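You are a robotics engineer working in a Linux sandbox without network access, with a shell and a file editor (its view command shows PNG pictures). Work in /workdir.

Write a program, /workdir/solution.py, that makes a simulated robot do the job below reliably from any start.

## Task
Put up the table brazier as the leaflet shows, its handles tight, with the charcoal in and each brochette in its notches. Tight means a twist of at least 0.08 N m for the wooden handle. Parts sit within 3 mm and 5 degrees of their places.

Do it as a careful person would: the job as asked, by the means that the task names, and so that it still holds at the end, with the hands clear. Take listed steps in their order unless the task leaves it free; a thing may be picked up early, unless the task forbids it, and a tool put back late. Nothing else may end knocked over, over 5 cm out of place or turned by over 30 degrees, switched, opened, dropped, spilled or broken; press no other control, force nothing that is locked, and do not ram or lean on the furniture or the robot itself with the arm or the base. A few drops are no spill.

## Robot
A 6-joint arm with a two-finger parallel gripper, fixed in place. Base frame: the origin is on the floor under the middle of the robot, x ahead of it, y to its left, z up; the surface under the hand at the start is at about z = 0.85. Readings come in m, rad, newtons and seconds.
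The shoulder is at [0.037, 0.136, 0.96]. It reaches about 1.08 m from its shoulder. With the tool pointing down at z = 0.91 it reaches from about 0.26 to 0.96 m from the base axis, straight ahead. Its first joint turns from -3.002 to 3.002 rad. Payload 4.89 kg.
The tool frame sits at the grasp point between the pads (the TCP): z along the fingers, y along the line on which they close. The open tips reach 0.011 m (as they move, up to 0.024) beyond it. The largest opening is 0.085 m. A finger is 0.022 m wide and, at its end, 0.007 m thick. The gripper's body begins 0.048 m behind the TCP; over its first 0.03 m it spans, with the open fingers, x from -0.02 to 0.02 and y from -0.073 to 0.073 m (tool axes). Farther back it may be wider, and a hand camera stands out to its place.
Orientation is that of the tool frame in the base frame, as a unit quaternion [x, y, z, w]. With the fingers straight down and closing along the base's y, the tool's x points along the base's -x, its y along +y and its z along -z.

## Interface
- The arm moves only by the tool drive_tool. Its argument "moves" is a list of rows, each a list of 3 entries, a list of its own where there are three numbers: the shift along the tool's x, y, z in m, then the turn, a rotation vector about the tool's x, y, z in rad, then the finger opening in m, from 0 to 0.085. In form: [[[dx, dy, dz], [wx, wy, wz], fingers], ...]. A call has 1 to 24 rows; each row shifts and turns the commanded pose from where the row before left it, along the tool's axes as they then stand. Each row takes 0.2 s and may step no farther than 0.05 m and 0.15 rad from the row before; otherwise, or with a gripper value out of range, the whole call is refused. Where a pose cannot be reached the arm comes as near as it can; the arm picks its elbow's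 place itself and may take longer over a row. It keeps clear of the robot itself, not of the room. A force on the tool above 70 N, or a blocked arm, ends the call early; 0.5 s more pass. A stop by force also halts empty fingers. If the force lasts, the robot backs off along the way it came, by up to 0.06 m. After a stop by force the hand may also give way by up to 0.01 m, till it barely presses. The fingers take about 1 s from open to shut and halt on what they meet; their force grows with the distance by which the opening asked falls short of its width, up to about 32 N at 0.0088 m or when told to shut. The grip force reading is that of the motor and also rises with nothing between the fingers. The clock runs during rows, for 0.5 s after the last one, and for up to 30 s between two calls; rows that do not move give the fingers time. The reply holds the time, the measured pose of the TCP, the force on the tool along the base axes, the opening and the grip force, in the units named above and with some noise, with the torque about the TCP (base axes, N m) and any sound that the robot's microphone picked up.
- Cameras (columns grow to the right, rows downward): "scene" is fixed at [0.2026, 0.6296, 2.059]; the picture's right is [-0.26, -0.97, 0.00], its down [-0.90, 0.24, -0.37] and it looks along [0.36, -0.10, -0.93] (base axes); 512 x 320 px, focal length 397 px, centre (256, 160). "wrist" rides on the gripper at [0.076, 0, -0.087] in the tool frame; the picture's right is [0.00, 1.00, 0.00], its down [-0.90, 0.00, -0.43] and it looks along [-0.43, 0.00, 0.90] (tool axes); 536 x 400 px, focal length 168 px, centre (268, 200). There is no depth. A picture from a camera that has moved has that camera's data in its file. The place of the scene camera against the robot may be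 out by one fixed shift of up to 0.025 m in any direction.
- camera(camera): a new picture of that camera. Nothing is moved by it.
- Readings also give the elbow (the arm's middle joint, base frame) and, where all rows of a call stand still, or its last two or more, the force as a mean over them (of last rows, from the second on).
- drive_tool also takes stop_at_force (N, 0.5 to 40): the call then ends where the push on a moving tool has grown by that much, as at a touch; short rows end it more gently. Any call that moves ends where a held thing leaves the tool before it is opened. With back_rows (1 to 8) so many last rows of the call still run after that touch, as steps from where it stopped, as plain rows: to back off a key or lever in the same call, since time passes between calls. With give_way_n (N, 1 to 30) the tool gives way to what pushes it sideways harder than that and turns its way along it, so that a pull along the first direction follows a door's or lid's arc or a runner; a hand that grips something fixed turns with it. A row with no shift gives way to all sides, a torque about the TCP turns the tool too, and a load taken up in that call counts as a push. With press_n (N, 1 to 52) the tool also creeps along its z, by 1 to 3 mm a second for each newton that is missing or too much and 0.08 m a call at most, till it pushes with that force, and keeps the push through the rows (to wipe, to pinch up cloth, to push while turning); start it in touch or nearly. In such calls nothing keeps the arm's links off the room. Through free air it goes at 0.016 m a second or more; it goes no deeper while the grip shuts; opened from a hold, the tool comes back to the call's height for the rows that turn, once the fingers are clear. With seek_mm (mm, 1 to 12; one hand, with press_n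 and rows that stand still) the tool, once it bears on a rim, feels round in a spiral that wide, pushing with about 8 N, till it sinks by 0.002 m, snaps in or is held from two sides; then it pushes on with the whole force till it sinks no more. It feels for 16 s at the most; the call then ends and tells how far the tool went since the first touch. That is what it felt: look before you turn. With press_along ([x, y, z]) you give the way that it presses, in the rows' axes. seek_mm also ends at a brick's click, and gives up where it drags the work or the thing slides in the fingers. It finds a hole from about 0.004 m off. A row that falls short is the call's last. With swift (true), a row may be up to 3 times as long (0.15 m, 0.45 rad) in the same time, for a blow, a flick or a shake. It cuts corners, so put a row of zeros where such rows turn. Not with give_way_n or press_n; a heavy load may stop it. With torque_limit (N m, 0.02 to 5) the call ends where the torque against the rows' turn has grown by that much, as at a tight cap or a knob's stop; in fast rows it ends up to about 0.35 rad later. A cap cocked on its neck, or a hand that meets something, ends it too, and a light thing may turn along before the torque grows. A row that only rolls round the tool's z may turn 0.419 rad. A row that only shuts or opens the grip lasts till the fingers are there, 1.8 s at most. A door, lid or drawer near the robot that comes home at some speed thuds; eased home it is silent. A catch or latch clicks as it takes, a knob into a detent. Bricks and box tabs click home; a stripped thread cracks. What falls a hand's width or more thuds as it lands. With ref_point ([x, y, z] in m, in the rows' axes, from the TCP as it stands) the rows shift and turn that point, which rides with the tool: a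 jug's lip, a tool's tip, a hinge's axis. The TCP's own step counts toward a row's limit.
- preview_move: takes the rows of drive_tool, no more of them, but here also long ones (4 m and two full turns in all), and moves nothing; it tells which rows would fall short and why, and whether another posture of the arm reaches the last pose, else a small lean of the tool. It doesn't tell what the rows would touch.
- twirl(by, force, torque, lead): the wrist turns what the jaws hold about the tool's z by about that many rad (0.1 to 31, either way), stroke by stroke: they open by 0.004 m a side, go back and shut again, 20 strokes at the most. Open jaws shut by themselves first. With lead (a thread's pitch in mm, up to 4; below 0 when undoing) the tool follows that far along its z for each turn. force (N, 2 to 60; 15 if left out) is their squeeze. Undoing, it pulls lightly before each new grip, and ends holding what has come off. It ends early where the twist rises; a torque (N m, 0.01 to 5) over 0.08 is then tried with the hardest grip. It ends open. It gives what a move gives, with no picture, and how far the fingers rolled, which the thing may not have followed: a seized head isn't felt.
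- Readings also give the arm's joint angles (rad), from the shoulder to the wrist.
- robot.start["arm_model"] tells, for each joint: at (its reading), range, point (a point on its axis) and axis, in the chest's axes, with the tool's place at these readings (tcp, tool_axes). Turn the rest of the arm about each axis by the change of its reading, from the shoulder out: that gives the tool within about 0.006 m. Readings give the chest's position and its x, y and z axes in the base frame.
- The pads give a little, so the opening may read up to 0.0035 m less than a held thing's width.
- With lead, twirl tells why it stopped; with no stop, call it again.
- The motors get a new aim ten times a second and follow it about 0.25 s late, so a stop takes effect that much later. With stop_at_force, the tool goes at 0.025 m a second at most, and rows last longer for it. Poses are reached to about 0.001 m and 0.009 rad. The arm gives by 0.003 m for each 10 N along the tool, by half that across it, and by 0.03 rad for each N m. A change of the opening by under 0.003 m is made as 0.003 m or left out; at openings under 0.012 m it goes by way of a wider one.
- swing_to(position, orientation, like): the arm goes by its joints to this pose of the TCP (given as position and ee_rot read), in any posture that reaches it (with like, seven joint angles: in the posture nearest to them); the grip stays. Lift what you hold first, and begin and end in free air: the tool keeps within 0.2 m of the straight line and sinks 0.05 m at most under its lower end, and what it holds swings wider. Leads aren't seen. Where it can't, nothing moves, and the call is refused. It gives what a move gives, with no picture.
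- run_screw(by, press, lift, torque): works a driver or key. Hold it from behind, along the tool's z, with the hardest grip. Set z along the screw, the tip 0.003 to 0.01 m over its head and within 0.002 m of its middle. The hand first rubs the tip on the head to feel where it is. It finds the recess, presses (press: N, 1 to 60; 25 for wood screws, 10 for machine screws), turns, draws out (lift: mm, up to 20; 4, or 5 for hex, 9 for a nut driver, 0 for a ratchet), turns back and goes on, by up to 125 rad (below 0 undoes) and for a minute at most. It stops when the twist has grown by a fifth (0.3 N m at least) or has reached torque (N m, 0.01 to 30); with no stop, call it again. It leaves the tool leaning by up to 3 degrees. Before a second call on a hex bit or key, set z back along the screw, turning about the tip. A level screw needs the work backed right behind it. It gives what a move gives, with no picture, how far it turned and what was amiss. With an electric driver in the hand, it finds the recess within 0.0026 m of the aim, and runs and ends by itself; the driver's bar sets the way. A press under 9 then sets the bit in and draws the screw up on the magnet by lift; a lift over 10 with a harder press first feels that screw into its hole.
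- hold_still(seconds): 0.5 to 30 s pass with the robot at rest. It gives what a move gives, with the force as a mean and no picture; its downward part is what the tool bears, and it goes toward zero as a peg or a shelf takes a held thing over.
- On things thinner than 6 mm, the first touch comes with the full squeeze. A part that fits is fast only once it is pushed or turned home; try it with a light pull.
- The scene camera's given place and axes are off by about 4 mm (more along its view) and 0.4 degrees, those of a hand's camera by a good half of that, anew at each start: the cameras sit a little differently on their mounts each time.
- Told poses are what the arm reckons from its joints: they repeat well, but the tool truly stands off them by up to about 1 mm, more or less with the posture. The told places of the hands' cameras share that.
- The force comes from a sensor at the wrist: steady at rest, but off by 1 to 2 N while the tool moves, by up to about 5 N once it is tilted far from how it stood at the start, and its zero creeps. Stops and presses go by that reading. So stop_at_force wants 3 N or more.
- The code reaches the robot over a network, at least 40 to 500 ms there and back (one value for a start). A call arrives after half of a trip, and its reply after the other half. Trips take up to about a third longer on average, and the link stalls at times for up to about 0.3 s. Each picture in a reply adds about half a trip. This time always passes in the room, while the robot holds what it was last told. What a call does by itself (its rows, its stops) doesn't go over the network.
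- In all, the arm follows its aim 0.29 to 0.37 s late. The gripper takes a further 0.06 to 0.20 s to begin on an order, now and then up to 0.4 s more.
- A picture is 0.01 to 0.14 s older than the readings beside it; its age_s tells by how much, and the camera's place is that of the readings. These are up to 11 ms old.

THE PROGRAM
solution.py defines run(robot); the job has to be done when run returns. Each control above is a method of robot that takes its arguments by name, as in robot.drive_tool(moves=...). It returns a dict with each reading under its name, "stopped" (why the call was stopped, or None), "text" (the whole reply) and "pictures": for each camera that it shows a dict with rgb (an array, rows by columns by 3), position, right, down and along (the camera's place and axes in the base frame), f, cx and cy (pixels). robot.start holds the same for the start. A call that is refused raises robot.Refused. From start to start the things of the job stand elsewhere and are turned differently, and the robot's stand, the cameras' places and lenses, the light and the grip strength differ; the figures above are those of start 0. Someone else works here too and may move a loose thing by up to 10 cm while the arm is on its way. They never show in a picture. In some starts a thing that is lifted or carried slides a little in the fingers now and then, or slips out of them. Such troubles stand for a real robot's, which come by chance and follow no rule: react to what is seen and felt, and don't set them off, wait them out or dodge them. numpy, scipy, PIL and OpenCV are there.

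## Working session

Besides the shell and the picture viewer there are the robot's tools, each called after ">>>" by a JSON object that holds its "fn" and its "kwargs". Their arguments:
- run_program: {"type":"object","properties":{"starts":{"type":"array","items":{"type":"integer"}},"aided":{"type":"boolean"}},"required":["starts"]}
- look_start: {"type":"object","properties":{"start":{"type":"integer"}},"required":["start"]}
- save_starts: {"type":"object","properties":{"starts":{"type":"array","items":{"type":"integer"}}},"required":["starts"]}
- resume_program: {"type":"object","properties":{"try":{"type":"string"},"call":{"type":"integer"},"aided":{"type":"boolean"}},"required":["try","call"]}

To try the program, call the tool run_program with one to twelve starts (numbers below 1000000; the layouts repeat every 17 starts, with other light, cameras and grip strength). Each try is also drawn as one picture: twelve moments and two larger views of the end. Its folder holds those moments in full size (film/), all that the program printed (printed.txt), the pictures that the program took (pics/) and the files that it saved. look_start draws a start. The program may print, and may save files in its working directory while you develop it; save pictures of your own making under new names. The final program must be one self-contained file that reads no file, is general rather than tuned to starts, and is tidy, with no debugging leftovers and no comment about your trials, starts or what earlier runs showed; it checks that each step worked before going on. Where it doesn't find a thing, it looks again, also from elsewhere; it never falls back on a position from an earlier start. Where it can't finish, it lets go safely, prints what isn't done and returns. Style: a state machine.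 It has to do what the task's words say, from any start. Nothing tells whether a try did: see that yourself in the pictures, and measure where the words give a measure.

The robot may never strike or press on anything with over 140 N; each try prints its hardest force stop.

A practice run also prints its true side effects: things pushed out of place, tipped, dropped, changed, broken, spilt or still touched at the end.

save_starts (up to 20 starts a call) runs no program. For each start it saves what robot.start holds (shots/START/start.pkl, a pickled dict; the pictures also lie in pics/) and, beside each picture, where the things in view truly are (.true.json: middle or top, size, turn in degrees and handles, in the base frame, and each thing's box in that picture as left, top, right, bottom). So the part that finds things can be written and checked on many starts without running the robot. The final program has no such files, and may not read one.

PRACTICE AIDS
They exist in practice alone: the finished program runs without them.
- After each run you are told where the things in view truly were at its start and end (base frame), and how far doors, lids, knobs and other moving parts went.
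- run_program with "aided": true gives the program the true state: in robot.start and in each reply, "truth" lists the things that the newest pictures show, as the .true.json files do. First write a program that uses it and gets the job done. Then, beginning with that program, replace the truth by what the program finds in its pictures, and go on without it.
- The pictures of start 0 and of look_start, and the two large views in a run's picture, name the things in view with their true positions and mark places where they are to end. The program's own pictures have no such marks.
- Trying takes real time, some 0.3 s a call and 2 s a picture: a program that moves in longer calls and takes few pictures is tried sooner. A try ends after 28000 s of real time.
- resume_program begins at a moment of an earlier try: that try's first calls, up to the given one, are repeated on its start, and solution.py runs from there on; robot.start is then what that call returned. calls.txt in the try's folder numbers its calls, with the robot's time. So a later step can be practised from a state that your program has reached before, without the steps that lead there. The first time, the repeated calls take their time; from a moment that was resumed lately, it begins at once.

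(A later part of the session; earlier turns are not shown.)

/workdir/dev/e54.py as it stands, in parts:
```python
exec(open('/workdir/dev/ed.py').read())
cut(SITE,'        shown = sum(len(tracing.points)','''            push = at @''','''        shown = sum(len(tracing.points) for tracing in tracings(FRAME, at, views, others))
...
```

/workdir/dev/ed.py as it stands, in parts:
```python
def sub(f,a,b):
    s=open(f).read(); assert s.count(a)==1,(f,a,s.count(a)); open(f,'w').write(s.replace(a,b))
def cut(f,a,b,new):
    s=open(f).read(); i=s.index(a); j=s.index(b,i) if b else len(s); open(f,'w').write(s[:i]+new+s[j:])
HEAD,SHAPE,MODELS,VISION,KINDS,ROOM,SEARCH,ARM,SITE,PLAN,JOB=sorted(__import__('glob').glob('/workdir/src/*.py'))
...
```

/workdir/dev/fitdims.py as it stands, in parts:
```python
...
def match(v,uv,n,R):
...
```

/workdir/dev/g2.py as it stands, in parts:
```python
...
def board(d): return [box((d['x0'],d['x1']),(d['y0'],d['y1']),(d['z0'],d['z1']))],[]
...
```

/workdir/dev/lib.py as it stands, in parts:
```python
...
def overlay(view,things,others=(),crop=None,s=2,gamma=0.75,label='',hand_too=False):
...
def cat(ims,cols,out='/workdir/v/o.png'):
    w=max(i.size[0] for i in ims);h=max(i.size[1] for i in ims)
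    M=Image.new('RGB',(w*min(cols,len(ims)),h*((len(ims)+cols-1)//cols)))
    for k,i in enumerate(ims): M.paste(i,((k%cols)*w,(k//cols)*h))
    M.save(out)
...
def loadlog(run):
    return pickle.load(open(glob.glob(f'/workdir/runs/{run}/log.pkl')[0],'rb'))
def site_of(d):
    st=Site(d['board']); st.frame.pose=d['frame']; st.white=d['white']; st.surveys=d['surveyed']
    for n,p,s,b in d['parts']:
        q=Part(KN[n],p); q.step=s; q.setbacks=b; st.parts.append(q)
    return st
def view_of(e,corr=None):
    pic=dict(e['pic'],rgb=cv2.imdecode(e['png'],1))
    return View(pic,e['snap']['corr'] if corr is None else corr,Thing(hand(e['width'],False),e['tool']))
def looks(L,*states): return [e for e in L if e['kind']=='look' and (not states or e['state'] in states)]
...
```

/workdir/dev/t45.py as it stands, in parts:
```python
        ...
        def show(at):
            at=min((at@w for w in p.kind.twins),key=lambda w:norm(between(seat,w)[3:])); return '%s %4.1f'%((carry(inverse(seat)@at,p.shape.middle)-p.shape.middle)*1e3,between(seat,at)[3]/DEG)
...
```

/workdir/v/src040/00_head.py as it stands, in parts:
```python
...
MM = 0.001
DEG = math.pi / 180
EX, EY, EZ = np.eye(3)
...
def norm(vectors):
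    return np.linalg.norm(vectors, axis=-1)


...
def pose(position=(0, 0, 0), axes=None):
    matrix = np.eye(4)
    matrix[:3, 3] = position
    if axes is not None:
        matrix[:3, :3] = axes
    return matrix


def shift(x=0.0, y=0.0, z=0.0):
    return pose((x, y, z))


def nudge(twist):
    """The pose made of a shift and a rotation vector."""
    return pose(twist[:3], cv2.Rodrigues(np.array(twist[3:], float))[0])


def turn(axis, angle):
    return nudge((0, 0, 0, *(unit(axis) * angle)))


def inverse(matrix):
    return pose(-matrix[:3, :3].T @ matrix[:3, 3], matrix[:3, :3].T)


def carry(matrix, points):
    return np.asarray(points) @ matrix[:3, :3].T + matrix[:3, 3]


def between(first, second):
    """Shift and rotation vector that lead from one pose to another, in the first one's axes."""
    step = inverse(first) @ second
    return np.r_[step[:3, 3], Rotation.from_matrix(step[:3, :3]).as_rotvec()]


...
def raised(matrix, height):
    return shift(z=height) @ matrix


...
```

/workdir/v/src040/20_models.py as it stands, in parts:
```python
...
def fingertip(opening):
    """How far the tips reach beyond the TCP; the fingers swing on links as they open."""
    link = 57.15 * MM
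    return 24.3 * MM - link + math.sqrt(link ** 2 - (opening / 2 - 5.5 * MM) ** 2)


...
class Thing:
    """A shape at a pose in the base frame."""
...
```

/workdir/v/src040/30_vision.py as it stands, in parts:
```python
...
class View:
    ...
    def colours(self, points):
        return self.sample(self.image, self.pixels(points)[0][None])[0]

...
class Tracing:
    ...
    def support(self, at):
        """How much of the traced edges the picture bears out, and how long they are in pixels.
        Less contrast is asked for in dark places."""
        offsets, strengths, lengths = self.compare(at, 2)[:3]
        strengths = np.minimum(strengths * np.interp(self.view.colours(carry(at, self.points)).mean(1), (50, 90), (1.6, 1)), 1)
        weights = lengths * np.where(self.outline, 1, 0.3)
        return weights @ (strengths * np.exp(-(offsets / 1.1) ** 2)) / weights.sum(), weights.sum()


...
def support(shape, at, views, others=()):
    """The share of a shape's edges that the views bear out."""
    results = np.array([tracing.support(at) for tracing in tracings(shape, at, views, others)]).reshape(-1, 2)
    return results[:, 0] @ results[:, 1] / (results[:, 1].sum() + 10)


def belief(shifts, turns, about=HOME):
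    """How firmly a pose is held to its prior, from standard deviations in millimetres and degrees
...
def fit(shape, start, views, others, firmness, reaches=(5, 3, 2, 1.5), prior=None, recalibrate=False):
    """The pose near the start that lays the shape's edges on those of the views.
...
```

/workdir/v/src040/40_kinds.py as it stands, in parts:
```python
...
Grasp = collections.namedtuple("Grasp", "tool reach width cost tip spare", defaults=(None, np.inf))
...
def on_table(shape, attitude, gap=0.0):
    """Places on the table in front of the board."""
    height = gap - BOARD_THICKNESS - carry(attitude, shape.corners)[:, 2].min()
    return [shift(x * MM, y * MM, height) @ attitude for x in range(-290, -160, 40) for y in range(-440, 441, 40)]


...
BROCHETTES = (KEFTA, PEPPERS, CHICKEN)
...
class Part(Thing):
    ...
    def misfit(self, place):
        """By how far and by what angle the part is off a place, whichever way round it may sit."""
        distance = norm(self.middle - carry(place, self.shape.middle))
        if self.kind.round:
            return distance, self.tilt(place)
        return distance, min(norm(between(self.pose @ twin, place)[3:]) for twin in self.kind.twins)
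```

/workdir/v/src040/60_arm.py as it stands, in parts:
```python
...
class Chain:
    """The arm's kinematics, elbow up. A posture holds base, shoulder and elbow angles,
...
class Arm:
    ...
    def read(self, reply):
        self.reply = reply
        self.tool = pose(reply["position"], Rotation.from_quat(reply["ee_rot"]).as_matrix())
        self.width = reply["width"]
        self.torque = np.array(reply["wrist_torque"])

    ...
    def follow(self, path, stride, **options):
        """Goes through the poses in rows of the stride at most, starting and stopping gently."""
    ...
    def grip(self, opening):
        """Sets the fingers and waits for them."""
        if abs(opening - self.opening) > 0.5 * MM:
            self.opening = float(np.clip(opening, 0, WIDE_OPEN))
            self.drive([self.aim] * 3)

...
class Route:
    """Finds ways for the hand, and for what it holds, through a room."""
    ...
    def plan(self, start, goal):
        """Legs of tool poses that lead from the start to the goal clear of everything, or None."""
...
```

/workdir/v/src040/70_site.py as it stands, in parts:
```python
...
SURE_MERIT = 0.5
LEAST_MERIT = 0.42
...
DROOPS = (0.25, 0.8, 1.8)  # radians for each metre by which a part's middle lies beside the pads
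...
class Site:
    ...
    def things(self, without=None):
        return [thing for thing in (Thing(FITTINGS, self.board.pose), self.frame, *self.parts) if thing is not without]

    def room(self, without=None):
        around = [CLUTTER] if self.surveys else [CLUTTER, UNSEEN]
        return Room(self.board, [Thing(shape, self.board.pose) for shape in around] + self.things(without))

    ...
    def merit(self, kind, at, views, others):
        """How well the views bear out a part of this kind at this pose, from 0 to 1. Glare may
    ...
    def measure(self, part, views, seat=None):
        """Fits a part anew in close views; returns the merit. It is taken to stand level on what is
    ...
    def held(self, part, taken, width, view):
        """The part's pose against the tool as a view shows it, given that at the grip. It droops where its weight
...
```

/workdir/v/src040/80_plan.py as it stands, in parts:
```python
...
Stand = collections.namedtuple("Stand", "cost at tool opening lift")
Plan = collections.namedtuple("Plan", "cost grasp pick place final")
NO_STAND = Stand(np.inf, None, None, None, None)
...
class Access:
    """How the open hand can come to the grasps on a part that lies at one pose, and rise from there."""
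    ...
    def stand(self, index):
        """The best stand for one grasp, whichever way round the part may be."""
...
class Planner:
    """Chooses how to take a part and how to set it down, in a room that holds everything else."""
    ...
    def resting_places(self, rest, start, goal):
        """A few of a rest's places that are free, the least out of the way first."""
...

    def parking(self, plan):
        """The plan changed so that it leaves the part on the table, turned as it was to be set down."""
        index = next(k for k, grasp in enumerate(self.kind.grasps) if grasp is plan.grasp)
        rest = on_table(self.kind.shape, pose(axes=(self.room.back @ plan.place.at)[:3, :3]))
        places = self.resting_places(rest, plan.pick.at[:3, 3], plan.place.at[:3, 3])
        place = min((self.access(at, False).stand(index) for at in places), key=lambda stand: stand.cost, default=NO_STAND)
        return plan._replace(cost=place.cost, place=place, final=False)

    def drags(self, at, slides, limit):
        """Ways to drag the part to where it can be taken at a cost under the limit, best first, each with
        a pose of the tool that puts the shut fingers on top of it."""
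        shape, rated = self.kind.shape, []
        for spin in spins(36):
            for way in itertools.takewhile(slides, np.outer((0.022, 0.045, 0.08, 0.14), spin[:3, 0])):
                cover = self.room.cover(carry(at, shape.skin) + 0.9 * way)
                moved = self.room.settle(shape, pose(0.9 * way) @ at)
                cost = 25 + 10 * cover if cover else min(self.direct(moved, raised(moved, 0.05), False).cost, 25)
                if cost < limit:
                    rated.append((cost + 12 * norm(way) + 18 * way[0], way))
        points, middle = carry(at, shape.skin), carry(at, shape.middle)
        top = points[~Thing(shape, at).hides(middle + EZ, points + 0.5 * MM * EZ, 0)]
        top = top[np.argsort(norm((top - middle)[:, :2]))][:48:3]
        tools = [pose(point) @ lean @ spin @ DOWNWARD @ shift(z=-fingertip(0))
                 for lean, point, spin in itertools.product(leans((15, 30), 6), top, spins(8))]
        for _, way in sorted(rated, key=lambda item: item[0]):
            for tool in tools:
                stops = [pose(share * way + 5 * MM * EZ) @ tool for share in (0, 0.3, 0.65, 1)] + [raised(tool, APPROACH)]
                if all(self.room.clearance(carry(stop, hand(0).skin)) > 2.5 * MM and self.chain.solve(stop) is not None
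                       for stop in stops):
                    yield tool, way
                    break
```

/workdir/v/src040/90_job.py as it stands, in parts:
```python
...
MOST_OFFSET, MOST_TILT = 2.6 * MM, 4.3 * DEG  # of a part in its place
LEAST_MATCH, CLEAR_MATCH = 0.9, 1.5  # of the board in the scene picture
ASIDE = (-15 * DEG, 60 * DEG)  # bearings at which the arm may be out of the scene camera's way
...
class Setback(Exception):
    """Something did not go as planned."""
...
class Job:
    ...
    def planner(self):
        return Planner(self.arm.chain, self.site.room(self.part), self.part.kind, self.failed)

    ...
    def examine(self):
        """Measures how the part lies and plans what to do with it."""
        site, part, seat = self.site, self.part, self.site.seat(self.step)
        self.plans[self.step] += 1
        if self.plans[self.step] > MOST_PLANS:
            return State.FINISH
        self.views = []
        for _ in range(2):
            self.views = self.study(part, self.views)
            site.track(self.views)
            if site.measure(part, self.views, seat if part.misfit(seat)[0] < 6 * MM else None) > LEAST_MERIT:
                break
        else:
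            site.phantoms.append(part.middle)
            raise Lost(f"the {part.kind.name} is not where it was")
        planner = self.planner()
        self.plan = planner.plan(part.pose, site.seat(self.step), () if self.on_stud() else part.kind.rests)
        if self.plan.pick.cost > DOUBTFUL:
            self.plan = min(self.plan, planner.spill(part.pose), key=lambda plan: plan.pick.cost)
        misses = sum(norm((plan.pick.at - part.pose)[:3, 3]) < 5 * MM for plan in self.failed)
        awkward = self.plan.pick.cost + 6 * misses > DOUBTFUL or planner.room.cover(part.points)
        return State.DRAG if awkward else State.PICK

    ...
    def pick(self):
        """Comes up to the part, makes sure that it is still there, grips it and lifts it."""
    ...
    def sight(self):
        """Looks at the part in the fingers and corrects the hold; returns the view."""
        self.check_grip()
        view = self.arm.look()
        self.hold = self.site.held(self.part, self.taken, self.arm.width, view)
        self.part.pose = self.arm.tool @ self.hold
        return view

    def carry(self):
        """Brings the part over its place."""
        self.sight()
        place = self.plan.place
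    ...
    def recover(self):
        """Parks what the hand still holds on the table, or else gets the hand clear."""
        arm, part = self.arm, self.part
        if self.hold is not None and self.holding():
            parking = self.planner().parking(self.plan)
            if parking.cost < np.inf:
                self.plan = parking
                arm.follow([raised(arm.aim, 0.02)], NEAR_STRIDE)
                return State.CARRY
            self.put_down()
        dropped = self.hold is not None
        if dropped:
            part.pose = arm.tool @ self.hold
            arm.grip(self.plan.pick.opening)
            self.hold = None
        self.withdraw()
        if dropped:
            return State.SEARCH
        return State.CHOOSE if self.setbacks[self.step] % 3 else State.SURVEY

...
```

```bash
cd /workdir && cat src/70_site.py; grep -h "held " runs/040_*/verbose.txt runs/036_*/verbose.txt | wc -l
```

```text
# ---------------------------------------------------------------- the work place as it is known

SURE_MERIT = 0.5
LEAST_MERIT = 0.42
PLACED_MERIT = 0.33  # is enough for a part that has been put where it seems to be
DROOPS = (0.25, 0.8, 1.8)  # radians for each metre by which a part's middle lies beside the pads
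LEVEL = belief((1, 1, 0.4), (0.05, 0.05, 0.2))
UNSEEN = Shape([box((-280, 120), (-520, 650), (-12, 65))])


def grid(centre, xs, ys, step):
    """Points on a level grid round a pose, along its own axes."""
    return carry(centre, [(x, y, 0) for x in np.arange(xs[0], xs[1] + step / 2, step)
                          for y in np.arange(ys[0], ys[1] + step / 2, step)])


class Site:
    """The board, the frame and the parts that have been found."""

    def __init__(self, board_pose):
        self.board = Thing(BOARD, board_pose)
        self.frame = Thing(FRAME, raised(board_pose, FRAME_HEIGHT))
        self.parts = []
        self.phantoms = []  # places where a close look did not bear out a part
        self.surveys = 0
        self.white = np.zeros(3)

    def things(self, without=None):
        return [thing for thing in (Thing(FITTINGS, self.board.pose), self.frame, *self.parts) if thing is not without]

    def room(self, without=None):
        around = [CLUTTER] if self.surveys else [CLUTTER, UNSEEN]
        return Room(self.board, [Thing(shape, self.board.pose) for shape in around] + self.things(without))

    def heap(self, without=None):
        """A room of only those things that a part may rest on."""
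        return Room(self.board, self.things(without))

    def lay(self, frame_pose):
        self.frame.pose = frame_pose
        self.board.pose = raised(frame_pose, -FRAME_HEIGHT)

    def undone(self):
        return [step for step in range(len(STEPS)) if not any(part.step == step for part in self.parts)]

    def bearer(self, step):
        """The thing that a step's part sits on, and the pose in which the leaflet has that thing."""
        if STEPS[step].kind is not CHARCOAL:
            return self.frame, self.frame.pose
        grate = next(part for part in self.parts if part.kind is FIRE_GRATE)
        nominal = [self.frame.pose @ STEPS[grate.step].seat @ twin for twin in FIRE_GRATE.twins]
        return grate, min(nominal, key=lambda at: norm(between(grate.pose, at)[3:]))

    def seat(self, step):
        bearer, nominal = self.bearer(step)
        return bearer.pose @ inverse(nominal) @ self.frame.pose @ STEPS[step].seat

    def slides(self, part, way):
        """Whether a part can be slid by a level shift; a slanting one rides up what it leans on."""
        normal = part.pose[:3, np.abs(part.pose[2, :3]).argmax()]
        way = way + max(-(normal @ way) / normal[2], 0) * EZ
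        points = part.points + np.linspace(0, 1, 16)[:, None, None] * way
        for thing in (self.board, *self.things(part)):
            if norm(thing.middle - part.middle) < thing.shape.radius + part.shape.radius + norm(way):
                depths = thing.shape.depth(carry(inverse(thing.pose), points).reshape(-1, 3)).reshape(16, -1).max(1)
                if depths.max() > max(depths[0], 0) + 0.8 * MM:
                    return False
        return True

    def drift(self, thing, view):
        """The small shift by which a view shows a level thing off its known pose."""
        return fit(thing.shape, thing.pose, [view], self.things(thing), LEVEL, (3, 2, 1.5)) @ inverse(thing.pose)

    def register(self, views):
        """Takes the arm's small errors out of views that show the frame."""
        self.track(views, 2.2 * MM)
        for view in views:
            view.camera = inverse(self.drift(self.frame, view)) @ view.camera
        return views

    def track(self, views, least=4.5 * MM):
        """Follows the frame, with all that sits on it, if near views show that it has been pushed."""
        frame, others = self.frame, self.things(self.frame)
        views = [view for view in views if norm(view.eye - frame.middle) < 0.27]
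        at = fit(FRAME, frame.pose, views, others, belief((8, 8, 0.4), (0.05, 0.05, 3)), (8, 5, 3, 1.5))
        shown = sum(len(tracing.points) for tracing in tracings(FRAME, at, views, others))
        if shown < 300 or norm(carry(at - frame.pose, FRAME.corners)).max() < least:
            return
        if support(FRAME, at, views, others) > max(support(FRAME, frame.pose, views, others) + 0.12, 0.4):
            push = at @ inverse(frame.pose)
            for thing in [frame] + [part for part in self.parts if part.step is not None]:
                thing.pose = push @ thing.pose

    def find_frame(self, views):
        """Looks for the frame near its supposed pose; tells whether it is there."""
        rests = [pose(axes=self.frame.pose[:3, :3]) @ turn(EZ, yaw * DEG) for yaw in range(-6, 7, 2)]
        ground = grid(self.board.pose, (-0.075, 0.075), (-0.15, 0.15), 3 * MM)
        for _, at in scan(FRAME, [], rests, [Sweep(view, self.white) for view in views], ground)[:3]:
            at = fit(FRAME, at, views, (), belief(8, (0.02, 0.02, 3)))
            if support(FRAME, at, views) > 0.4:
                self.lay(at)
                return True
        return False

    def take_white(self, views):
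        """Takes the table's colour from the strip in front of the board."""
        strip = grid(raised(self.board.pose, -BOARD_THICKNESS), (-0.25, -0.14), (-0.4, 0.4), 0.02)
        seen = [view.colours(strip)[view.sees(strip)] for view in views]
        self.white = np.median(tints(np.vstack(seen)), axis=0)

    def merit(self, kind, at, views, others):
        """How well the views bear out a part of this kind at this pose, from 0 to 1. Glare may
        wash out a colour from some sides, so the view that shows it best counts for half."""
        shares = []
        for points, colour in kind.paint:
            points = carry(at, points)
            seen = [view.colours(points)[view.sees(points, others)] for view in views]
            likes = [likeness(tints(rgb) - self.white, colour) for rgb in seen if len(rgb)]
            if likes:
                most = max(len(like) for like in likes)
                shares.append((np.concatenate(likes).mean() + max(like.sum() for like in likes) / most) / 2)
        return kind.credit * support(kind.shape, at, views, others) * min(1, 1.5 * min(shares, default=0))

    def refine(self, kind, starts, views, others, room):
        """The best fit that rests on something, with its merit: from several starting poses, then from its rivals."""
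        best = 0.0, starts[0]
        for _ in range(3):
            before = best[0]
            for start in starts:
                at = fit(kind.shape, start, views, others, belief(6, 12))
                heights = room.above(carry(at, kind.shape.skin))
                if heights.min() < 7 * MM and np.percentile(heights, 25) > -4 * MM:
                    best = max(best, (self.merit(kind, at, views, others), at), key=lambda item: item[0])
            starts = [best[1] @ rival for rival in kind.rivals if best[0] > before + 0.05]
        return best

    def measure(self, part, views, seat=None):
        """Fits a part anew in close views; returns the merit. It is taken to stand level on what is
        under it, or in the seat that it was put in, unless the views speak against that."""
        kind, room, others, starts = part.kind, self.heap(part), self.things(part), [part.pose]
        least = LEAST_MERIT if seat is None else PLACED_MERIT
        if kind is CHARCOAL:
            starts += [pose(part.middle, tilt[:3, :3]) for tilt in leans((15, 40, 90), 8)]
        merit, at = self.refine(kind, starts, views, others, room)
        at = min((at @ twin for twin in kind.twins), key=lambda twin: round(-twin[2, 2], 3))
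        if seat is not None:
            seat = min((seat @ twin for twin in kind.twins), key=lambda twin: norm(between(twin, at)[3:]))
        else:
            axis = at[:3, 2 if kind.round else np.abs(at[2, :3]).argmax()]
            if abs(axis[2]) > math.cos(10 * DEG):
                seat = plumb(at, axis * np.sign(axis[2]), kind.shape.middle)
                seat = raised(seat, -room.above(carry(seat, kind.shape.skin)).min())
        if seat is not None:
            firmness, fits = belief((3, 3, 0.2), (0.1, 0.1, 2), pose(axes=seat[:3, :3].T)), []
            slight = [rival for rival in kind.rivals if np.abs(rival - HOME).max() < 0.1 and norm(rival[:3, 3]) < 5 * MM]
            for start in seat @ np.array([HOME, *slight]):
                level = fit(kind.shape, start, views, others, firmness, (4, 2.5, 1.5))
                fits.append((self.merit(kind, level, views, others), level, norm((level - start)[:3, 3])))
            rated, level, _ = max(fits, key=lambda item: item[0] - 0.015 * item[2] / MM)
            if rated > merit - 0.07:
                merit, at = max(merit, rated), level
        if merit > least:
            part.pose = at
        return merit

    def confirm(self, part, view, earlier):
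        """Tells whether a last view shows the part where the earlier ones did, and adds it to the fit."""
        others = self.things(part)
        at = fit(part.shape, part.pose, [view], others, belief(2, 2), (3, 2, 1.5))
        if norm(carry(at, part.shape.middle) - part.middle) > 3 * MM or self.merit(part.kind, at, [view], others) < 0.3:
            return False
        part.pose = fit(part.shape, part.pose, [view, *earlier], others, belief(2, 0.1), (2, 1.5))
        return True

    def held(self, part, taken, width, view):
        """The part's pose against the tool as a view shows it, given that at the grip. It droops where its weight
        hangs beside the pads. It may have sunk or swung between them, which a plate seen on edge does not show."""
        tool, others = view.gripper.pose, self.things(part)
        pads = shift(z=fingertip(width) - 7 * MM) @ turn(EY, math.atan2(-tool[2, 0], -tool[2, 2]))
        grasp = inverse(taken) @ pads
        lever = carry(taken, part.shape.middle)[1]
        guesses = [(0.2, 0, 0, 0.2, 0.1)]
        if np.ptp(carry(taken, part.shape.corners)[:, 1]) > 5 * MM:
            guesses += [(0.08, sunk, 0, 2.5, 0.3) for sunk in (4, 8)]
            guesses += [(-0.002 * abs(swing), sunk, swing, 2, 3) for sunk in (0, 4) for swing in (-22, -14, -6, 6, 14, 22)]
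        best = 0.0, taken
        droops = lever * np.array(DROOPS if abs(lever) > 0.01 else DROOPS[:1])
        for droop, (trust, sunk, swing, loose_z, loose_swing) in itertools.product(droops, guesses):
            start = tool @ pads @ nudge((0, 0, sunk * MM, droop, swing * DEG, 0)) @ inverse(grasp)
            firmness = belief((0.2, 0.6, loose_z), (0.05 + 0.5 * abs(droop) / DEG, loose_swing, 0.02), grasp)
            at = fit(part.shape, start, [view], others, firmness, (4, 2.5, 1.5))
            best = max(best, (support(part.shape, at, [view], others) + trust, inverse(tool) @ at), key=lambda item: item[0])
        return best[1]

    def follow(self, thing, views):
        """Fits a level thing anew that may have been nudged."""
        thing.pose = fit(thing.shape, thing.pose, views, self.things(thing), LEVEL, (3, 2, 1.5))

    def audit(self, views):
        """Forgets the loose parts that the views do not show where they were."""
        for part in [part for part in self.parts if part.step is None]:
            near, others = nearest_views(views, part), self.things(part)
            at = fit(part.shape, part.pose, near, others, belief(2, 2), (3, 2, 1.5))
            if self.merit(part.kind, at, near, others) < LEAST_MERIT:
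                self.parts.remove(part)

    def missing(self, kind):
        return kind.count - sum(part.kind is kind for part in self.parts)

    def admit(self, part):
        """Takes a part that has been found, unless it is one too many or cannot be where it seems to be."""
        false = any(norm(part.middle - place) < 12 * MM for place in self.phantoms)
        false |= part.kind in (CHARCOAL, KNOB) and overlap(part, Thing(CLUTTER, self.board.pose))
        false |= part.kind is CHARCOAL and overlap(self.frame, part)
        if self.missing(part.kind) and not false and not any(overlap(part, other) for other in self.parts):
            self.parts.append(part)

    def find(self, kind, views, area):
        """Looks in the views for the missing parts of a kind: in the board's holders, all over the
        area, leaning or lying on the other things, and at last in the seat of the next step."""
        if not self.missing(kind):
            return
        room, ground = self.heap(), self.room().ground(area)

        def rate(starts):
            return self.refine(kind, starts, nearest_views(views, Thing(kind.shape, starts[0])), self.things(), room)

        def weigh(guesses, least):
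            rated = [(score, *rate(starts)) for score, starts in guesses]
            for _, merit, at in sorted(rated, key=lambda item: -item[0] - item[1]):
                if merit > least:
                    self.admit(Part(kind, at))

        weigh([(0, [self.board.pose @ home]) for home in kind.homes], SURE_MERIT)
        for ways, heap in ((kind.attitudes, None), (kind.awry, room)):
            if self.missing(kind):
                sweeps = [Sweep(view, self.white) for view in views]
                for sweep, thing in itertools.product(sweeps, self.things()):
                    if not heap or thing in self.parts and thing.kind.paint[0][1] is kind.paint[0][1]:
                        sweep.cover(thing)
                rests = [pose(axes=self.board.pose[:3, :3]) @ rest for rest in ways]
                peaks = scan(kind.shape, kind.paint, rests, sweeps, ground, heap)[:2 * self.missing(kind) + 5]
                weigh([(score, [at, room.settle(kind.shape, at)]) for score, at in peaks],
                      SURE_MERIT if heap and kind in (CHARCOAL, KNOB) else LEAST_MERIT)
        step = self.undone()[0]
        if self.missing(kind) and STEPS[step].kind is kind:
            seated = Part(kind, self.seat(step))
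            if self.measure(seated, nearest_views(views, seated), seated.pose) > LEAST_MERIT:
                self.admit(seated)


def plumb(at, axis, pivot):
    """The pose turned about a point of its own so that the axis stands straight up."""
    point = carry(at, pivot)
    return pose(point) @ turn(np.cross(axis, EZ), angle_between(axis, EZ)) @ pose(-point) @ at


def nearest_views(views, thing, count=4):
    points = thing.points[::len(thing.shape.skin) // 28]
    showing = [view for view in views if view.sees(points).mean() > 0.4] or views
    return sorted(showing, key=lambda view: norm(view.eye - thing.middle))[:count]


def overlap(first, second):
    """Whether two things reach well into each other."""
    if norm(first.middle - second.middle) > first.shape.radius + second.shape.radius:
        return False
    depths = second.shape.depth(carry(inverse(second.pose) @ first.pose, first.shape.skin))
    return depths.max() > 4 * MM or (depths > -3 * MM).mean() > 0.6


def viewpoints(route, opening, now, points, distance, earlier, yaw):
    """Tool poses, best first, that show the points well: not edge on, and from other sides than the earlier eyes."""
    chain, target = route.chain, points.mean(0)
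    posture_now = chain.solve(now, 0.02)
    exposed = route.room.above(points) > -1 * MM
    spread, axes = np.linalg.svd(points - target, full_matrices=False)[1:]
    options = []
    bearings = (0, -0.3), (-0.4, -0.2), (0.4, -0.2), (0, -0.05)
    for spin, lean, bearing in itertools.product(spins(12), leans((22, 40), 8), bearings):
        tool = lean @ spin @ DOWNWARD
        camera = tool @ CAMERA_MOUNT
        way = camera[:3, :3] @ unit((*bearing, 1))
        slant = angle_between(way, -EZ)
        cost = 0.6 * angle_between(lean[:3, 2], EZ) + 3 * max(slant - 0.25 - 0.3 * bool(earlier), 0)
        cost += sum(4 * max(0.7 - angle_between(way, target - other), 0) for other in earlier)
        cost += 9 * max(0.42 - abs(way @ axes[2]), 0) * (spread[2] < 0.3 * spread[1])
        cost += 2 * angle_between(spin[:3, 0], turn(EZ, yaw)[:3, 0]) if yaw is not None else 0
        for stretch in (1, 1.3, 1.7, 2.2):
            at = pose(target - stretch * distance * way - camera[:3, 3]) @ tool
            posture = chain.solve(at, 0.25)
            if posture is not None:
                spinning = 0.1 * abs(posture[5]) + (0.2 * abs(posture[5] - posture_now[5]) if posture_now is not None else 0)
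                options.append((cost + 3 * (stretch - 1) + spinning, at, posture))
    gripper, rated = hand(opening, whole=False), []
    for cost, tool, posture in sorted(options, key=lambda option: option[0]):
        while rated and rated[0][0] < cost:
            yield rated.pop(0)[1]
        if route.clearance(posture) > 0.018:
            local = carry(inverse(tool @ CAMERA_MOUNT), points)
            seen = (np.abs(local[:, :2]) < local[:, 2:] * (1.4, 1.1)).all(1)
            seen &= ~gripper.hides(CAMERA_MOUNT[:3, 3], carry(inverse(tool), points), 2 * MM)
            seen &= route.room.in_sight(carry(tool, CAMERA_MOUNT[:3, 3]), points) | ~exposed
            rated = sorted(rated + [(cost + 5 * (1 - seen.mean()), tool)], key=lambda option: option[0])
    yield from (tool for _, tool in rated)
627
```

```bash
cd /workdir && cat > dev/t91.py <<'E'
import glob,re
rows=[]
for f in sorted(glob.glob('/workdir/runs/0[2-4]*/verbose.txt')):
    kind=None
    for l in open(f):
        m=re.match(r'(\d+) step (\d+) ([a-z ]+) \[',l)
        if m: kind=m.group(3); step=m.group(2)
        m=re.match(r'   held (\d+) \[(.*?)\] \[(.*?)\] sup ([\d.]+) w ([\d.]+) f (\d+)',l)
        if m and kind and 'broch' in kind:
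            rows.append((f.split('/')[3],int(m.group(1)),step,kind,[float(x) for x in m.group(2).split()],[float(x) for x in m.group(3).split()],float(m.group(4)),m.group(5),m.group(6)))
import numpy as np
s=np.array([r[6] for r in rows]); print(len(rows),np.percentile(s,[0,1,2,5,10,25,50,90]))
for r in rows:
    if r[6]<0.36 or abs(r[5][1])>4: print(r)
E
python3 dev/t91.py
```

```text
803 [0.14 0.37 0.4  0.45 0.49 0.54 0.59 0.67]
('024_start6', 1084, '19', 'kefta brochette', [2.0, -0.1, 0.9], [-0.0, -6.7], 0.58, '12.2', '11')
('024_start6', 1088, '19', 'kefta brochette', [2.7, 0.5, 0.8], [-0.0, -7.2], 0.78, '12.2', '11')
('026_start17', 761, '17', 'pepper brochette', [2.1, -0.2, -0.4], [-0.0, -7.0], 0.7, '12.0', '14')
('026_start25', 784, '16', 'pepper brochette', [0.0, 0.2, 0.0], [0.0, 0.0], 0.32, '12.4', '11')
('026_start25', 788, '16', 'pepper brochette', [0.0, -0.0, 0.0], [0.0, 0.0], 0.34, '12.4', '11')
('028_start39', 579, '16', 'pepper brochette', [-0.0, 0.4, 0.0], [0.0, 0.0], 0.35, '11.9', '15')
('031_start52', 770, '18', 'chicken brochette', [2.0, -0.5, -1.1], [0.0, -7.6], 0.57, '12.4', '11')
('031_start52', 776, '18', 'chicken brochette', [3.4, -0.4, -1.4], [0.0, -10.2], 0.66, '12.4', '12')
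('031_start65', 773, '18', 'chicken brochette', [1.9, 0.2, 0.1], [0.0, -6.3], 0.69, '12.0', '18')
('031_start65', 777, '18', 'chicken brochette', [1.8, -0.0, 0.0], [0.0, -5.9], 0.67, '12.0', '19')
('031_start67', 859, '19', 'kefta brochette', [2.6, -0.1, 0.4], [0.0, -8.2], 0.62, '12.0', '13')
('031_start67', 861, '19', 'kefta brochette', [5.3, 0.0, -0.7], [0.0, -15.2], 0.59, '12.0', '13')
('031_start67', 863, '19', 'kefta brochette', [-0.0, 0.2, -0.0], [-0.0, -0.0], 0.29, '12.0', '13')
('031_start67', 865, '19', 'kefta brochette', [3.3, 0.1, 0.4], [0.0, -10.2], 0.77, '12.0', '13')
('032_start81', 532, '14', 'kefta brochette', [4.6, 0.3, 5.1], [-0.0, -15.6], 0.64, '11.1', '16')
('032_start83', 775, '17', 'pepper brochette', [0.6, 0.3, -1.4], [-0.0, -4.9], 0.69, '12.3', '18')
('040_start1010', 758, '17', 'pepper brochette', [4.7, 0.3, 2.6], [-0.0, -13.7], 0.56, '12.5', '12')
('040_start1010', 764, '17', 'pepper brochette', [-0.0, 0.4, 0.0], [-0.0, 0.0], 0.14, '12.5', '12')
('040_start1010', 769, '17', 'pepper brochette', [-0.0, 0.2, 0.0], [-0.0, 0.0], 0.18, '12.0', '13')
('040_start92', 713, '18', 'chicken brochette', [0.0, 0.0, 0.0], [-0.0, 0.0], 0.32, '12.0', '17')
```

```bash
cd /workdir && cat dev/ed.py && cat > /tmp/e1.py <<'E'
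exec(open('/workdir/dev/ed.py').read())
sub(VISION,"""        strengths = np.minimum(strengths * np.interp(self.view.colours(carry(at, self.points)).mean(1), (50, 90), (1.6, 1)), 1)
""","""        brightness = self.view.colours(carry(at, self.points)).mean(1)
        strengths = np.minimum(strengths * np.interp(brightness, (50, 90), (1.6, 1)), 1)
""")
cut(SITE,"    def held(self","    def follow(self",'''    def held(self, part, taken, width, view):
        """The part's pose against the tool as a view shows it, given that at the grip. It droops where its weight
        hangs beside the pads. It may have sunk or swung between them, which a plate seen on edge does not show.
        A brochette that is not seen near that pose is looked for all round the pads."""
        tool, others = view.gripper.pose, self.things(part)
        pads = shift(z=fingertip(width) - 7 * MM) @ turn(EY, math.atan2(-tool[2, 0], -tool[2, 2]))
        grasp = inverse(taken) @ pads
        lever = carry(taken, part.shape.middle)[1]

        def rate(droop, trust, sunk, swing, loose_z, loose_swing):
            start = tool @ pads @ nudge((0, 0, sunk * MM, droop, swing * DEG, 0)) @ inverse(grasp)
            firmness = belief((0.2, 0.6, loose_z), (0.05 + 0.5 * abs(droop) / DEG, loose_swing, 0.02), grasp)
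            at = fit(part.shape, start, [view], others, firmness, (4, 2.5, 1.5))
            return support(part.shape, at, [view], others) + trust, inverse(tool) @ at

        guesses = [(0.2, 0, 0, 0.2, 0.1)]
        if np.ptp(carry(taken, part.shape.corners)[:, 1]) > 5 * MM:
            guesses += [(0.08, sunk, 0, 2.5, 0.3) for sunk in (4, 8)]
            guesses += [(-0.002 * abs(swing), sunk, swing, 2, 3) for sunk in (0, 4) for swing in (-22, -14, -6, 6, 14, 22)]
        droops = lever * np.array(DROOPS if abs(lever) > 0.01 else DROOPS[:1])
        fits = [rate(droop, *guess) for droop, guess in itertools.product(droops, guesses)]
        if part.kind in BROCHETTES and max(score for score, _ in fits) < SURE_MERIT:
            holds = [rate(0, 0, 0, swing, 2, 5)[1] for swing in range(30, 331, 10)]
            fits += [(self.merit(part.kind, tool @ hold, [view], others), hold) for hold in holds]
        return max(fits, key=lambda item: item[0])[1]

''')
E
python3 /tmp/e1.py && cat > dev/t92.py <<'E'
exec(open('/workdir/dev/lib.py').read())
np.set_printoptions(precision=2)
ims=[]
for run,c in (('040_start1010',758),('040_start1010',764),('040_start1010',769),('031_start67',863),('026_start25',784),('040_start92',713)):
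    L=loadlog(run); e=min(looks(L),key=lambda e:abs(e['call']-c)); d=e['snap']; st=site_of(d); v=view_of(e); p=st.parts[d['part']]
    taken=d.get('taken',d['hold']); t=time.time(); h=st.held(p,taken,e['width'],v); t=time.time()-t
    p.pose=e['tool']@h; others=st.things(p)
    print(run,c,between(inverse(taken),inverse(h))[3:]/DEG,'sup %.2f merit %.2f t %.1f'%(support(p.shape,p.pose,[v],others),st.merit(p.kind,p.pose,[v],others),t))
    tool=e['tool']; pads = shift(z=fingertip(e['width']) - 7 * MM) @ turn(EY, math.atan2(-tool[2, 0], -tool[2, 2])); grasp=inverse(taken)@pads
    out=[]
    for sw in range(30,331,10):
        at=fit(p.shape,tool@pads@nudge((0,0,0,0,sw*DEG,0))@inverse(grasp),[v],others,belief((.2,.6,2),(.05,5,.02),grasp),(4,2.5,1.5))
        out.append('%d:%.2f/%.2f'%(sw,support(p.shape,at,[v],others),st.merit(p.kind,at,[v],others)))
    print('  ',' '.join(out))
    ims.append(overlay(v,[p],others,s=1,label=f'{run} {c}'))
cat(ims,3)
E
python3 dev/t92.py
```

```text
def sub(f,a,b):
    s=open(f).read(); assert s.count(a)==1,(f,a,s.count(a)); open(f,'w').write(s.replace(a,b))
def cut(f,a,b,new):
    s=open(f).read(); i=s.index(a); j=s.index(b,i) if b else len(s); open(f,'w').write(s[:i]+new+s[j:])
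HEAD,SHAPE,MODELS,VISION,KINDS,ROOM,SEARCH,ARM,SITE,PLAN,JOB=sorted(__import__('glob').glob('/workdir/src/*.py'))
HOOK='/workdir/dev/hook.py'
040_start1010 758 [ -0.   -13.75  -0.  ] sup 0.56 merit 0.56 t 0.5
   30:0.58/0.00 40:0.39/0.00 50:0.27/0.00 60:0.29/0.00 70:0.10/0.00 80:0.18/0.00 90:0.16/0.00 100:0.13/0.00 110:0.09/0.00 120:0.08/0.00 130:0.09/0.00 140:0.09/0.00 150:0.12/0.00 160:0.14/0.00 170:0.12/0.00 180:0.16/0.00 190:0.18/0.00 200:0.22/0.00 210:0.21/0.00 220:0.00/0.00 230:0.13/0.00 240:0.48/0.48 250:0.46/0.46 260:0.34/0.34 270:0.27/0.27 280:0.25/0.25 290:0.29/0.23 300:0.32/0.26 310:0.45/0.45 320:0.36/0.36 330:0.27/0.27
040_start1010 764 [  -0.   -109.77   -0.  ] sup 0.53 merit 0.53 t 2.1
   30:0.16/0.00 40:0.10/0.00 50:0.29/0.00 60:0.28/0.00 70:0.25/0.00 80:0.27/0.10 90:0.37/0.37 100:0.39/0.39 110:0.53/0.53 120:0.38/0.38 130:0.33/0.33 140:0.20/0.15 150:0.23/0.14 160:0.27/0.20 170:0.32/0.24 180:0.27/0.14 190:0.18/0.09 200:0.20/0.05 210:0.25/0.00 220:0.00/0.00 230:0.10/0.00 240:0.25/0.13 250:0.35/0.00 260:0.27/0.00 270:0.20/0.10 280:0.22/0.06 290:0.30/0.09 300:0.26/0.13 310:0.23/0.11 320:0.17/0.08 330:0.18/0.18
040_start1010 769 [   0.   -147.79   -0.  ] sup 0.48 merit 0.48 t 1.5
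   30:0.32/0.00 40:0.20/0.00 50:0.27/0.00 60:0.37/0.00 70:0.27/0.00 80:0.26/0.08 90:0.32/0.29 100:0.32/0.32 110:0.31/0.31 120:0.31/0.31 130:0.36/0.36 140:0.40/0.40 150:0.48/0.48 160:0.43/0.43 170:0.35/0.35 180:0.26/0.26 190:0.28/0.28 200:0.25/0.25 210:0.22/0.08 220:0.00/0.00 230:0.15/0.00 240:0.19/0.19 250:0.27/0.27 260:0.37/0.37 270:0.40/0.40 280:0.32/0.32 290:0.31/0.31 300:0.24/0.24 310:0.08/0.08 320:0.06/0.06 330:0.11/0.11
031_start67 863 [-0.   -0.01 -0.  ] sup 0.31 merit 0.00 t 0.5
   30:0.36/0.32 40:0.26/0.00 50:0.31/0.00 60:0.33/0.00 70:0.24/0.00 80:0.14/0.00 90:0.17/0.00 100:0.15/0.00 110:0.10/0.00 120:0.10/0.00 130:0.10/0.00 140:0.08/0.00 150:0.09/0.00 160:0.13/0.00 170:0.14/0.00 180:0.17/0.00 190:0.23/0.00 200:0.24/0.00 210:0.15/0.00 220:0.00/0.00 230:0.16/0.00 240:0.31/0.16 250:0.37/0.37 260:0.26/0.26 270:0.10/0.10 280:0.11/0.11 290:0.16/0.16 300:0.25/0.25 310:0.25/0.25 320:0.26/0.26 330:0.23/0.23
026_start25 784 [ 0.    0.01 -0.  ] sup 0.34 merit 0.34 t 0.6
   30:0.42/0.00 40:0.31/0.00 50:0.27/0.00 60:0.43/0.00 70:0.29/0.00 80:0.35/0.00 90:0.22/0.00 100:0.14/0.00 110:0.21/0.00 120:0.21/0.00 130:0.18/0.00 140:0.19/0.00 150:0.17/0.00 160:0.17/0.00 170:0.19/0.00 180:0.21/0.00 190:0.19/0.00 200:0.20/0.00 210:0.15/0.00 220:0.19/0.00 230:0.22/0.00 240:0.33/0.00 250:0.18/0.09 260:0.37/0.37 270:0.40/0.40 280:0.47/0.47 290:0.44/0.44 300:0.48/0.48 310:0.20/0.20 320:0.14/0.14 330:0.13/0.13
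040_start92 713 [-0.  0. -0.] sup 0.32 merit 0.00 t 0.6
   30:0.32/0.00 40:0.36/0.36 50:0.18/0.00 60:0.23/0.00 70:0.21/0.00 80:0.30/0.00 90:0.27/0.00 100:0.21/0.00 110:0.16/0.00 120:0.15/0.00 130:0.18/0.00 140:0.13/0.00 150:0.14/0.00 160:0.13/0.00 170:0.14/0.00 180:0.22/0.00 190:0.19/0.00 200:0.17/0.00 210:0.14/0.00 220:0.15/0.00 230:0.16/0.00 240:0.24/0.09 250:0.19/0.00 260:0.24/0.00 270:0.41/0.41 280:0.36/0.36 290:0.29/0.29 300:0.30/0.30 310:0.26/0.26 320:0.30/0.30 330:0.27/0.27
```

View /workdir/v/o.png

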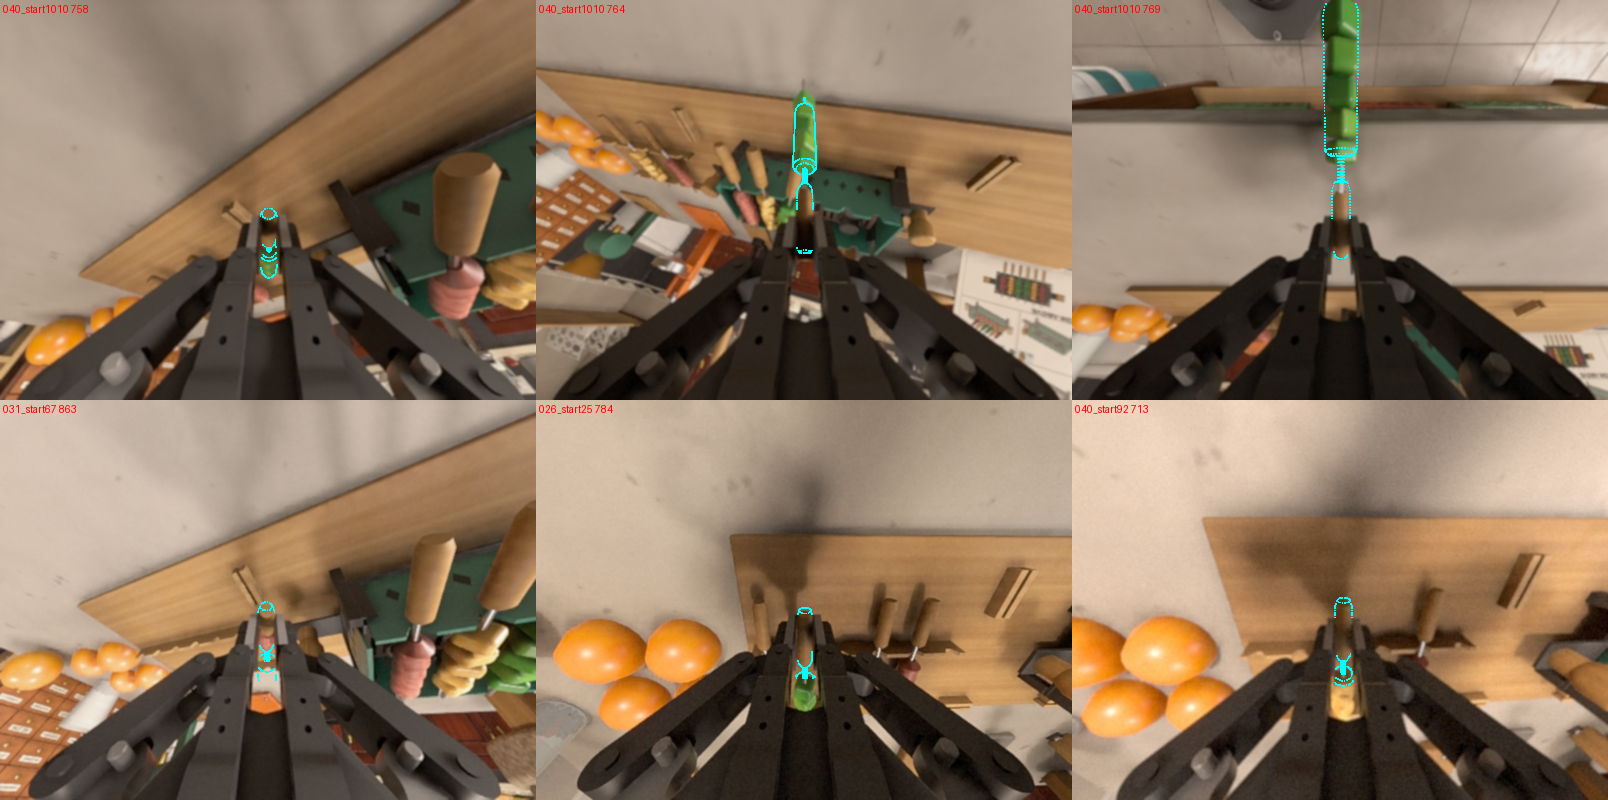

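```bash
cd /workdir && cat > /tmp/e2.py <<'E'
exec(open('/workdir/dev/ed.py').read())
sub(SITE,"A brochette that is not seen near that pose is looked for all round the pads.","A brochette that is not seen near that pose may hang down at any angle.")
sub(SITE,"""            holds = [rate(0, 0, 0, swing, 2, 5)[1] for swing in range(30, 331, 10)]
            fits += [(self.merit(part.kind, tool @ hold, [view], others), hold) for hold in holds]
""","""            holds = [rate(0, 0, 0, swing, 2, 5)[1] for swing in range(30, 331, 10)]
            fits += [(self.merit(part.kind, tool @ hold, [view], others), hold) for hold in holds
                     if carry(tool @ hold, part.shape.middle)[2] < tool[2, 3] - 15 * MM]
""")
sub(SITE,'''    def admit(self, part):''','''    def repeats(self, part):
        """Whether a round part is only a seated one of its kind, seen a second time."""
        seated = [other for other in self.parts if other.kind is part.kind and other.step is not None]
        return part.kind.round and any(norm(part.middle - other.middle) < 16 * MM for other in seated)

    def admit(self, part):''')
sub(SITE,"        false = any(norm(part.middle - place) < 12 * MM for place in self.phantoms)","        false = self.repeats(part) or any(norm(part.middle - place) < 12 * MM for place in self.phantoms)")
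sub(JOB,"""            if site.measure(part, self.views, seat if part.misfit(seat)[0] < 6 * MM else None) > LEAST_MERIT:
                break
""","""            merit = site.measure(part, self.views, seat if part.misfit(seat)[0] < 6 * MM else None)
            if merit > LEAST_MERIT and not site.repeats(part):
                break
""")
sub(JOB,"""        self.part.pose = self.arm.tool @ self.hold
        return view
""","""        self.part.pose = self.arm.tool @ self.hold
        if norm(between(self.taken, self.hold)[3:]) > MOST_SWING:
            self.taken = self.hold
            raise Setback(f"the {self.part.kind.name} has swung round in the fingers")
        return view
""")
sub(JOB,"LEAST_MATCH, CLEAR","MOST_SWING = 30 * DEG  # of a part in the fingers\nLEAST_MATCH, CLEAR")
sub(JOB,"self.planner().parking(self.plan)","self.planner().parking(self.plan, self.taken)")
cut(PLAN,"    def parking(self","    def drags(",'''    def parking(self, plan, hold):
        """The plan changed so that it leaves the part on the table, just as it hangs in the fingers."""
        kind = dataclasses.replace(self.kind, grasps=[plan.grasp._replace(tool=inverse(hold))])
        rest = on_table(kind.shape, pose(axes=(self.room.back @ plan.place.tool @ hold)[:3, :3]))
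        stands = [Access(self.chain, self.room, kind, at, False, self.shunned).stand(0)
                  for at in self.resting_places(rest, plan.pick.at[:3, 3], plan.place.at[:3, 3])]
        place = min(stands, key=lambda stand: stand.cost, default=NO_STAND)
        return plan._replace(cost=place.cost, place=place, final=False)

''')
E
python3 /tmp/e2.py && cat > dev/t93.py <<'E'
exec(open('/workdir/dev/lib.py').read())
np.set_printoptions(precision=2)
def plan_of(d,kind):
    c,g,a,b,f=d['plan']; return Plan(c,Grasp(*g),Stand(*a),Stand(*b),f)
L=loadlog('040_start1010'); ch=Chain(L[0]['start'])
for c in (764,769):
    e=min(looks(L),key=lambda e:abs(e['call']-c)); d=e['snap']; st=site_of(d); v=view_of(e); p=st.parts[d['part']]; B=inverse(st.board.pose)
    h=st.held(p,d['taken'],e['width'],v); print(between(d['taken'],h)[3:]/DEG)
    d0=[x for x in L if x['call']==762][0]['snap']
    pk=Planner(ch,st.room(p),p.kind).parking(plan_of(d0,p.kind),h)
    print(pk.cost,(B@pk.place.at)[:3,3]*1e3,(B@pk.place.at)[:3,2],(B@pk.place.tool)[:3,3]*1e3,(B@pk.place.tool)[:3,2],pk.place.lift)
    r=Route(ch,st.room(p),.0125,Thing(p.shape,h)); legs=r.plan(d['aim'],raised(pk.place.at,pk.place.lift+.01)@inverse(h))
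    print([( (B@l[-1])[:3,3]*1e3).round() for l in legs])
# ordinary parkings: every kind, from the SET states of two runs
for run in ('040_start1041','040_start1004'):
    L=loadlog(run); ch=Chain(L[0]['start']); out=[]
    for e in [e for e in L if e['kind']=='state' and e['state']=='SET']:
        d=e['snap']; st=site_of(d); p=st.parts[d['part']]; B=inverse(st.board.pose); pl=plan_of(d,p.kind)
        pk=Planner(ch,st.room(p),p.kind).parking(pl,d['taken'])
        out.append('%d:%.1f'%(d['step'],pk.cost)+('' if pk.cost==np.inf else '(x%.0f/%.0f)'%((B@pk.place.at)[0,3]*1e3,(B@pk.place.tool)[0,3]*1e3)))
    print(run,' '.join(out))
E
python3 dev/t93.py; cat dev/res2.py
```

```text
[  0.   109.77  -0.  ]
0.3544443055878387 [-210.    120.     50.12] [-0.34 -0.24 -0.91] [-175.79  144.13  152.48] [ 0.1   0.15 -0.98] 0.014
[array([-176.,  144.,  176.])]
[ -0.   147.79   0.  ]
0.3714903319400639 [-250.   -200.     23.65] [-0.84 -0.14 -0.52] [-169.79 -186.77   85.02] [ 0.24 -0.   -0.97] 0.014
[array([-170., -187.,  109.])]
040_start1041 0:0.9(x-290/-249) 1:0.6(x-210/-210) 2:0.0(x-210/-210) 3:0.0(x-170/-170) 4:0.0(x-250/-250) 5:0.0(x-170/-170) 6:inf 7:0.0(x-170/-170) 7:0.0(x-170/-170) 7:0.0(x-250/-249) 8:0.3(x-210/-211) 9:0.0(x-250/-250) 10:0.9(x-250/-249) 11:0.5(x-170/-170) 12:1.0(x-250/-232) 12:0.1(x-250/-251) 13:1.1(x-250/-231) 13:0.0(x-170/-171) 14:0.8(x-210/-296) 15:0.6(x-210/-285) 16:0.6(x-210/-285) 17:1.0(x-210/-296) 18:0.6(x-210/-295) 19:0.0(x-210/-285)
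040_start1004 0:0.8(x-290/-249) 1:0.2(x-290/-290) 2:0.0(x-170/-170) 3:0.0(x-170/-170) 4:0.0(x-250/-250) 5:0.0(x-170/-170) 6:0.6(x-170/-174) 7:0.0(x-170/-170) 8:0.2(x-210/-210) 9:0.0(x-210/-209) 10:0.3(x-170/-170) 11:1.3(x-250/-280) 11:0.2(x-250/-250) 12:1.0(x-250/-235) 12:0.0(x-170/-170) 13:1.2(x-170/-182) 13:0.0(x-250/-250) 14:0.9(x-210/-296) 15:0.8(x-210/-286) 16:0.7(x-210/-285) 17:0.7(x-210/-285) 18:0.8(x-210/-296) 19:1.0(x-210/-297)
# res2.py run:call:STATE:laststep ... -> dev/resume.py (chosen by the arm's pose)
import pickle,sys,zlib,base64
out=[]
for a in sys.argv[1:]:
    run,c,want,last=a.split(':'); L=pickle.load(open(f'/workdir/runs/{run}/log.pkl','rb'))
    e=next(e for e in L if e['kind']=='state' and e['call']>=int(c) and want==e['state'])
    cam=any(x['kind']=='look' and x['call']==e['call'] for x in L)
    out.append((e['snap']['aim'][:3,3].tolist(),base64.b64encode(zlib.compress(pickle.dumps((e['state'],e['snap'])))).decode(),e['call'],int(last))); print(run,'resume at',e['call']-cam,e['state'],e['snap']['step'])
open('/workdir/dev/resume.py','w').write('''
_RS=%r
_run=run
def run(robot):
    global RESUME,CALL0,STOP
    _,RESUME,CALL0,last=min(_RS,key=lambda r:norm(np.array(r[0])-robot.start['position']))
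    STOP=lambda job,state: job.step is not None and job.step>last
    _run(robot)
'''%out)
```

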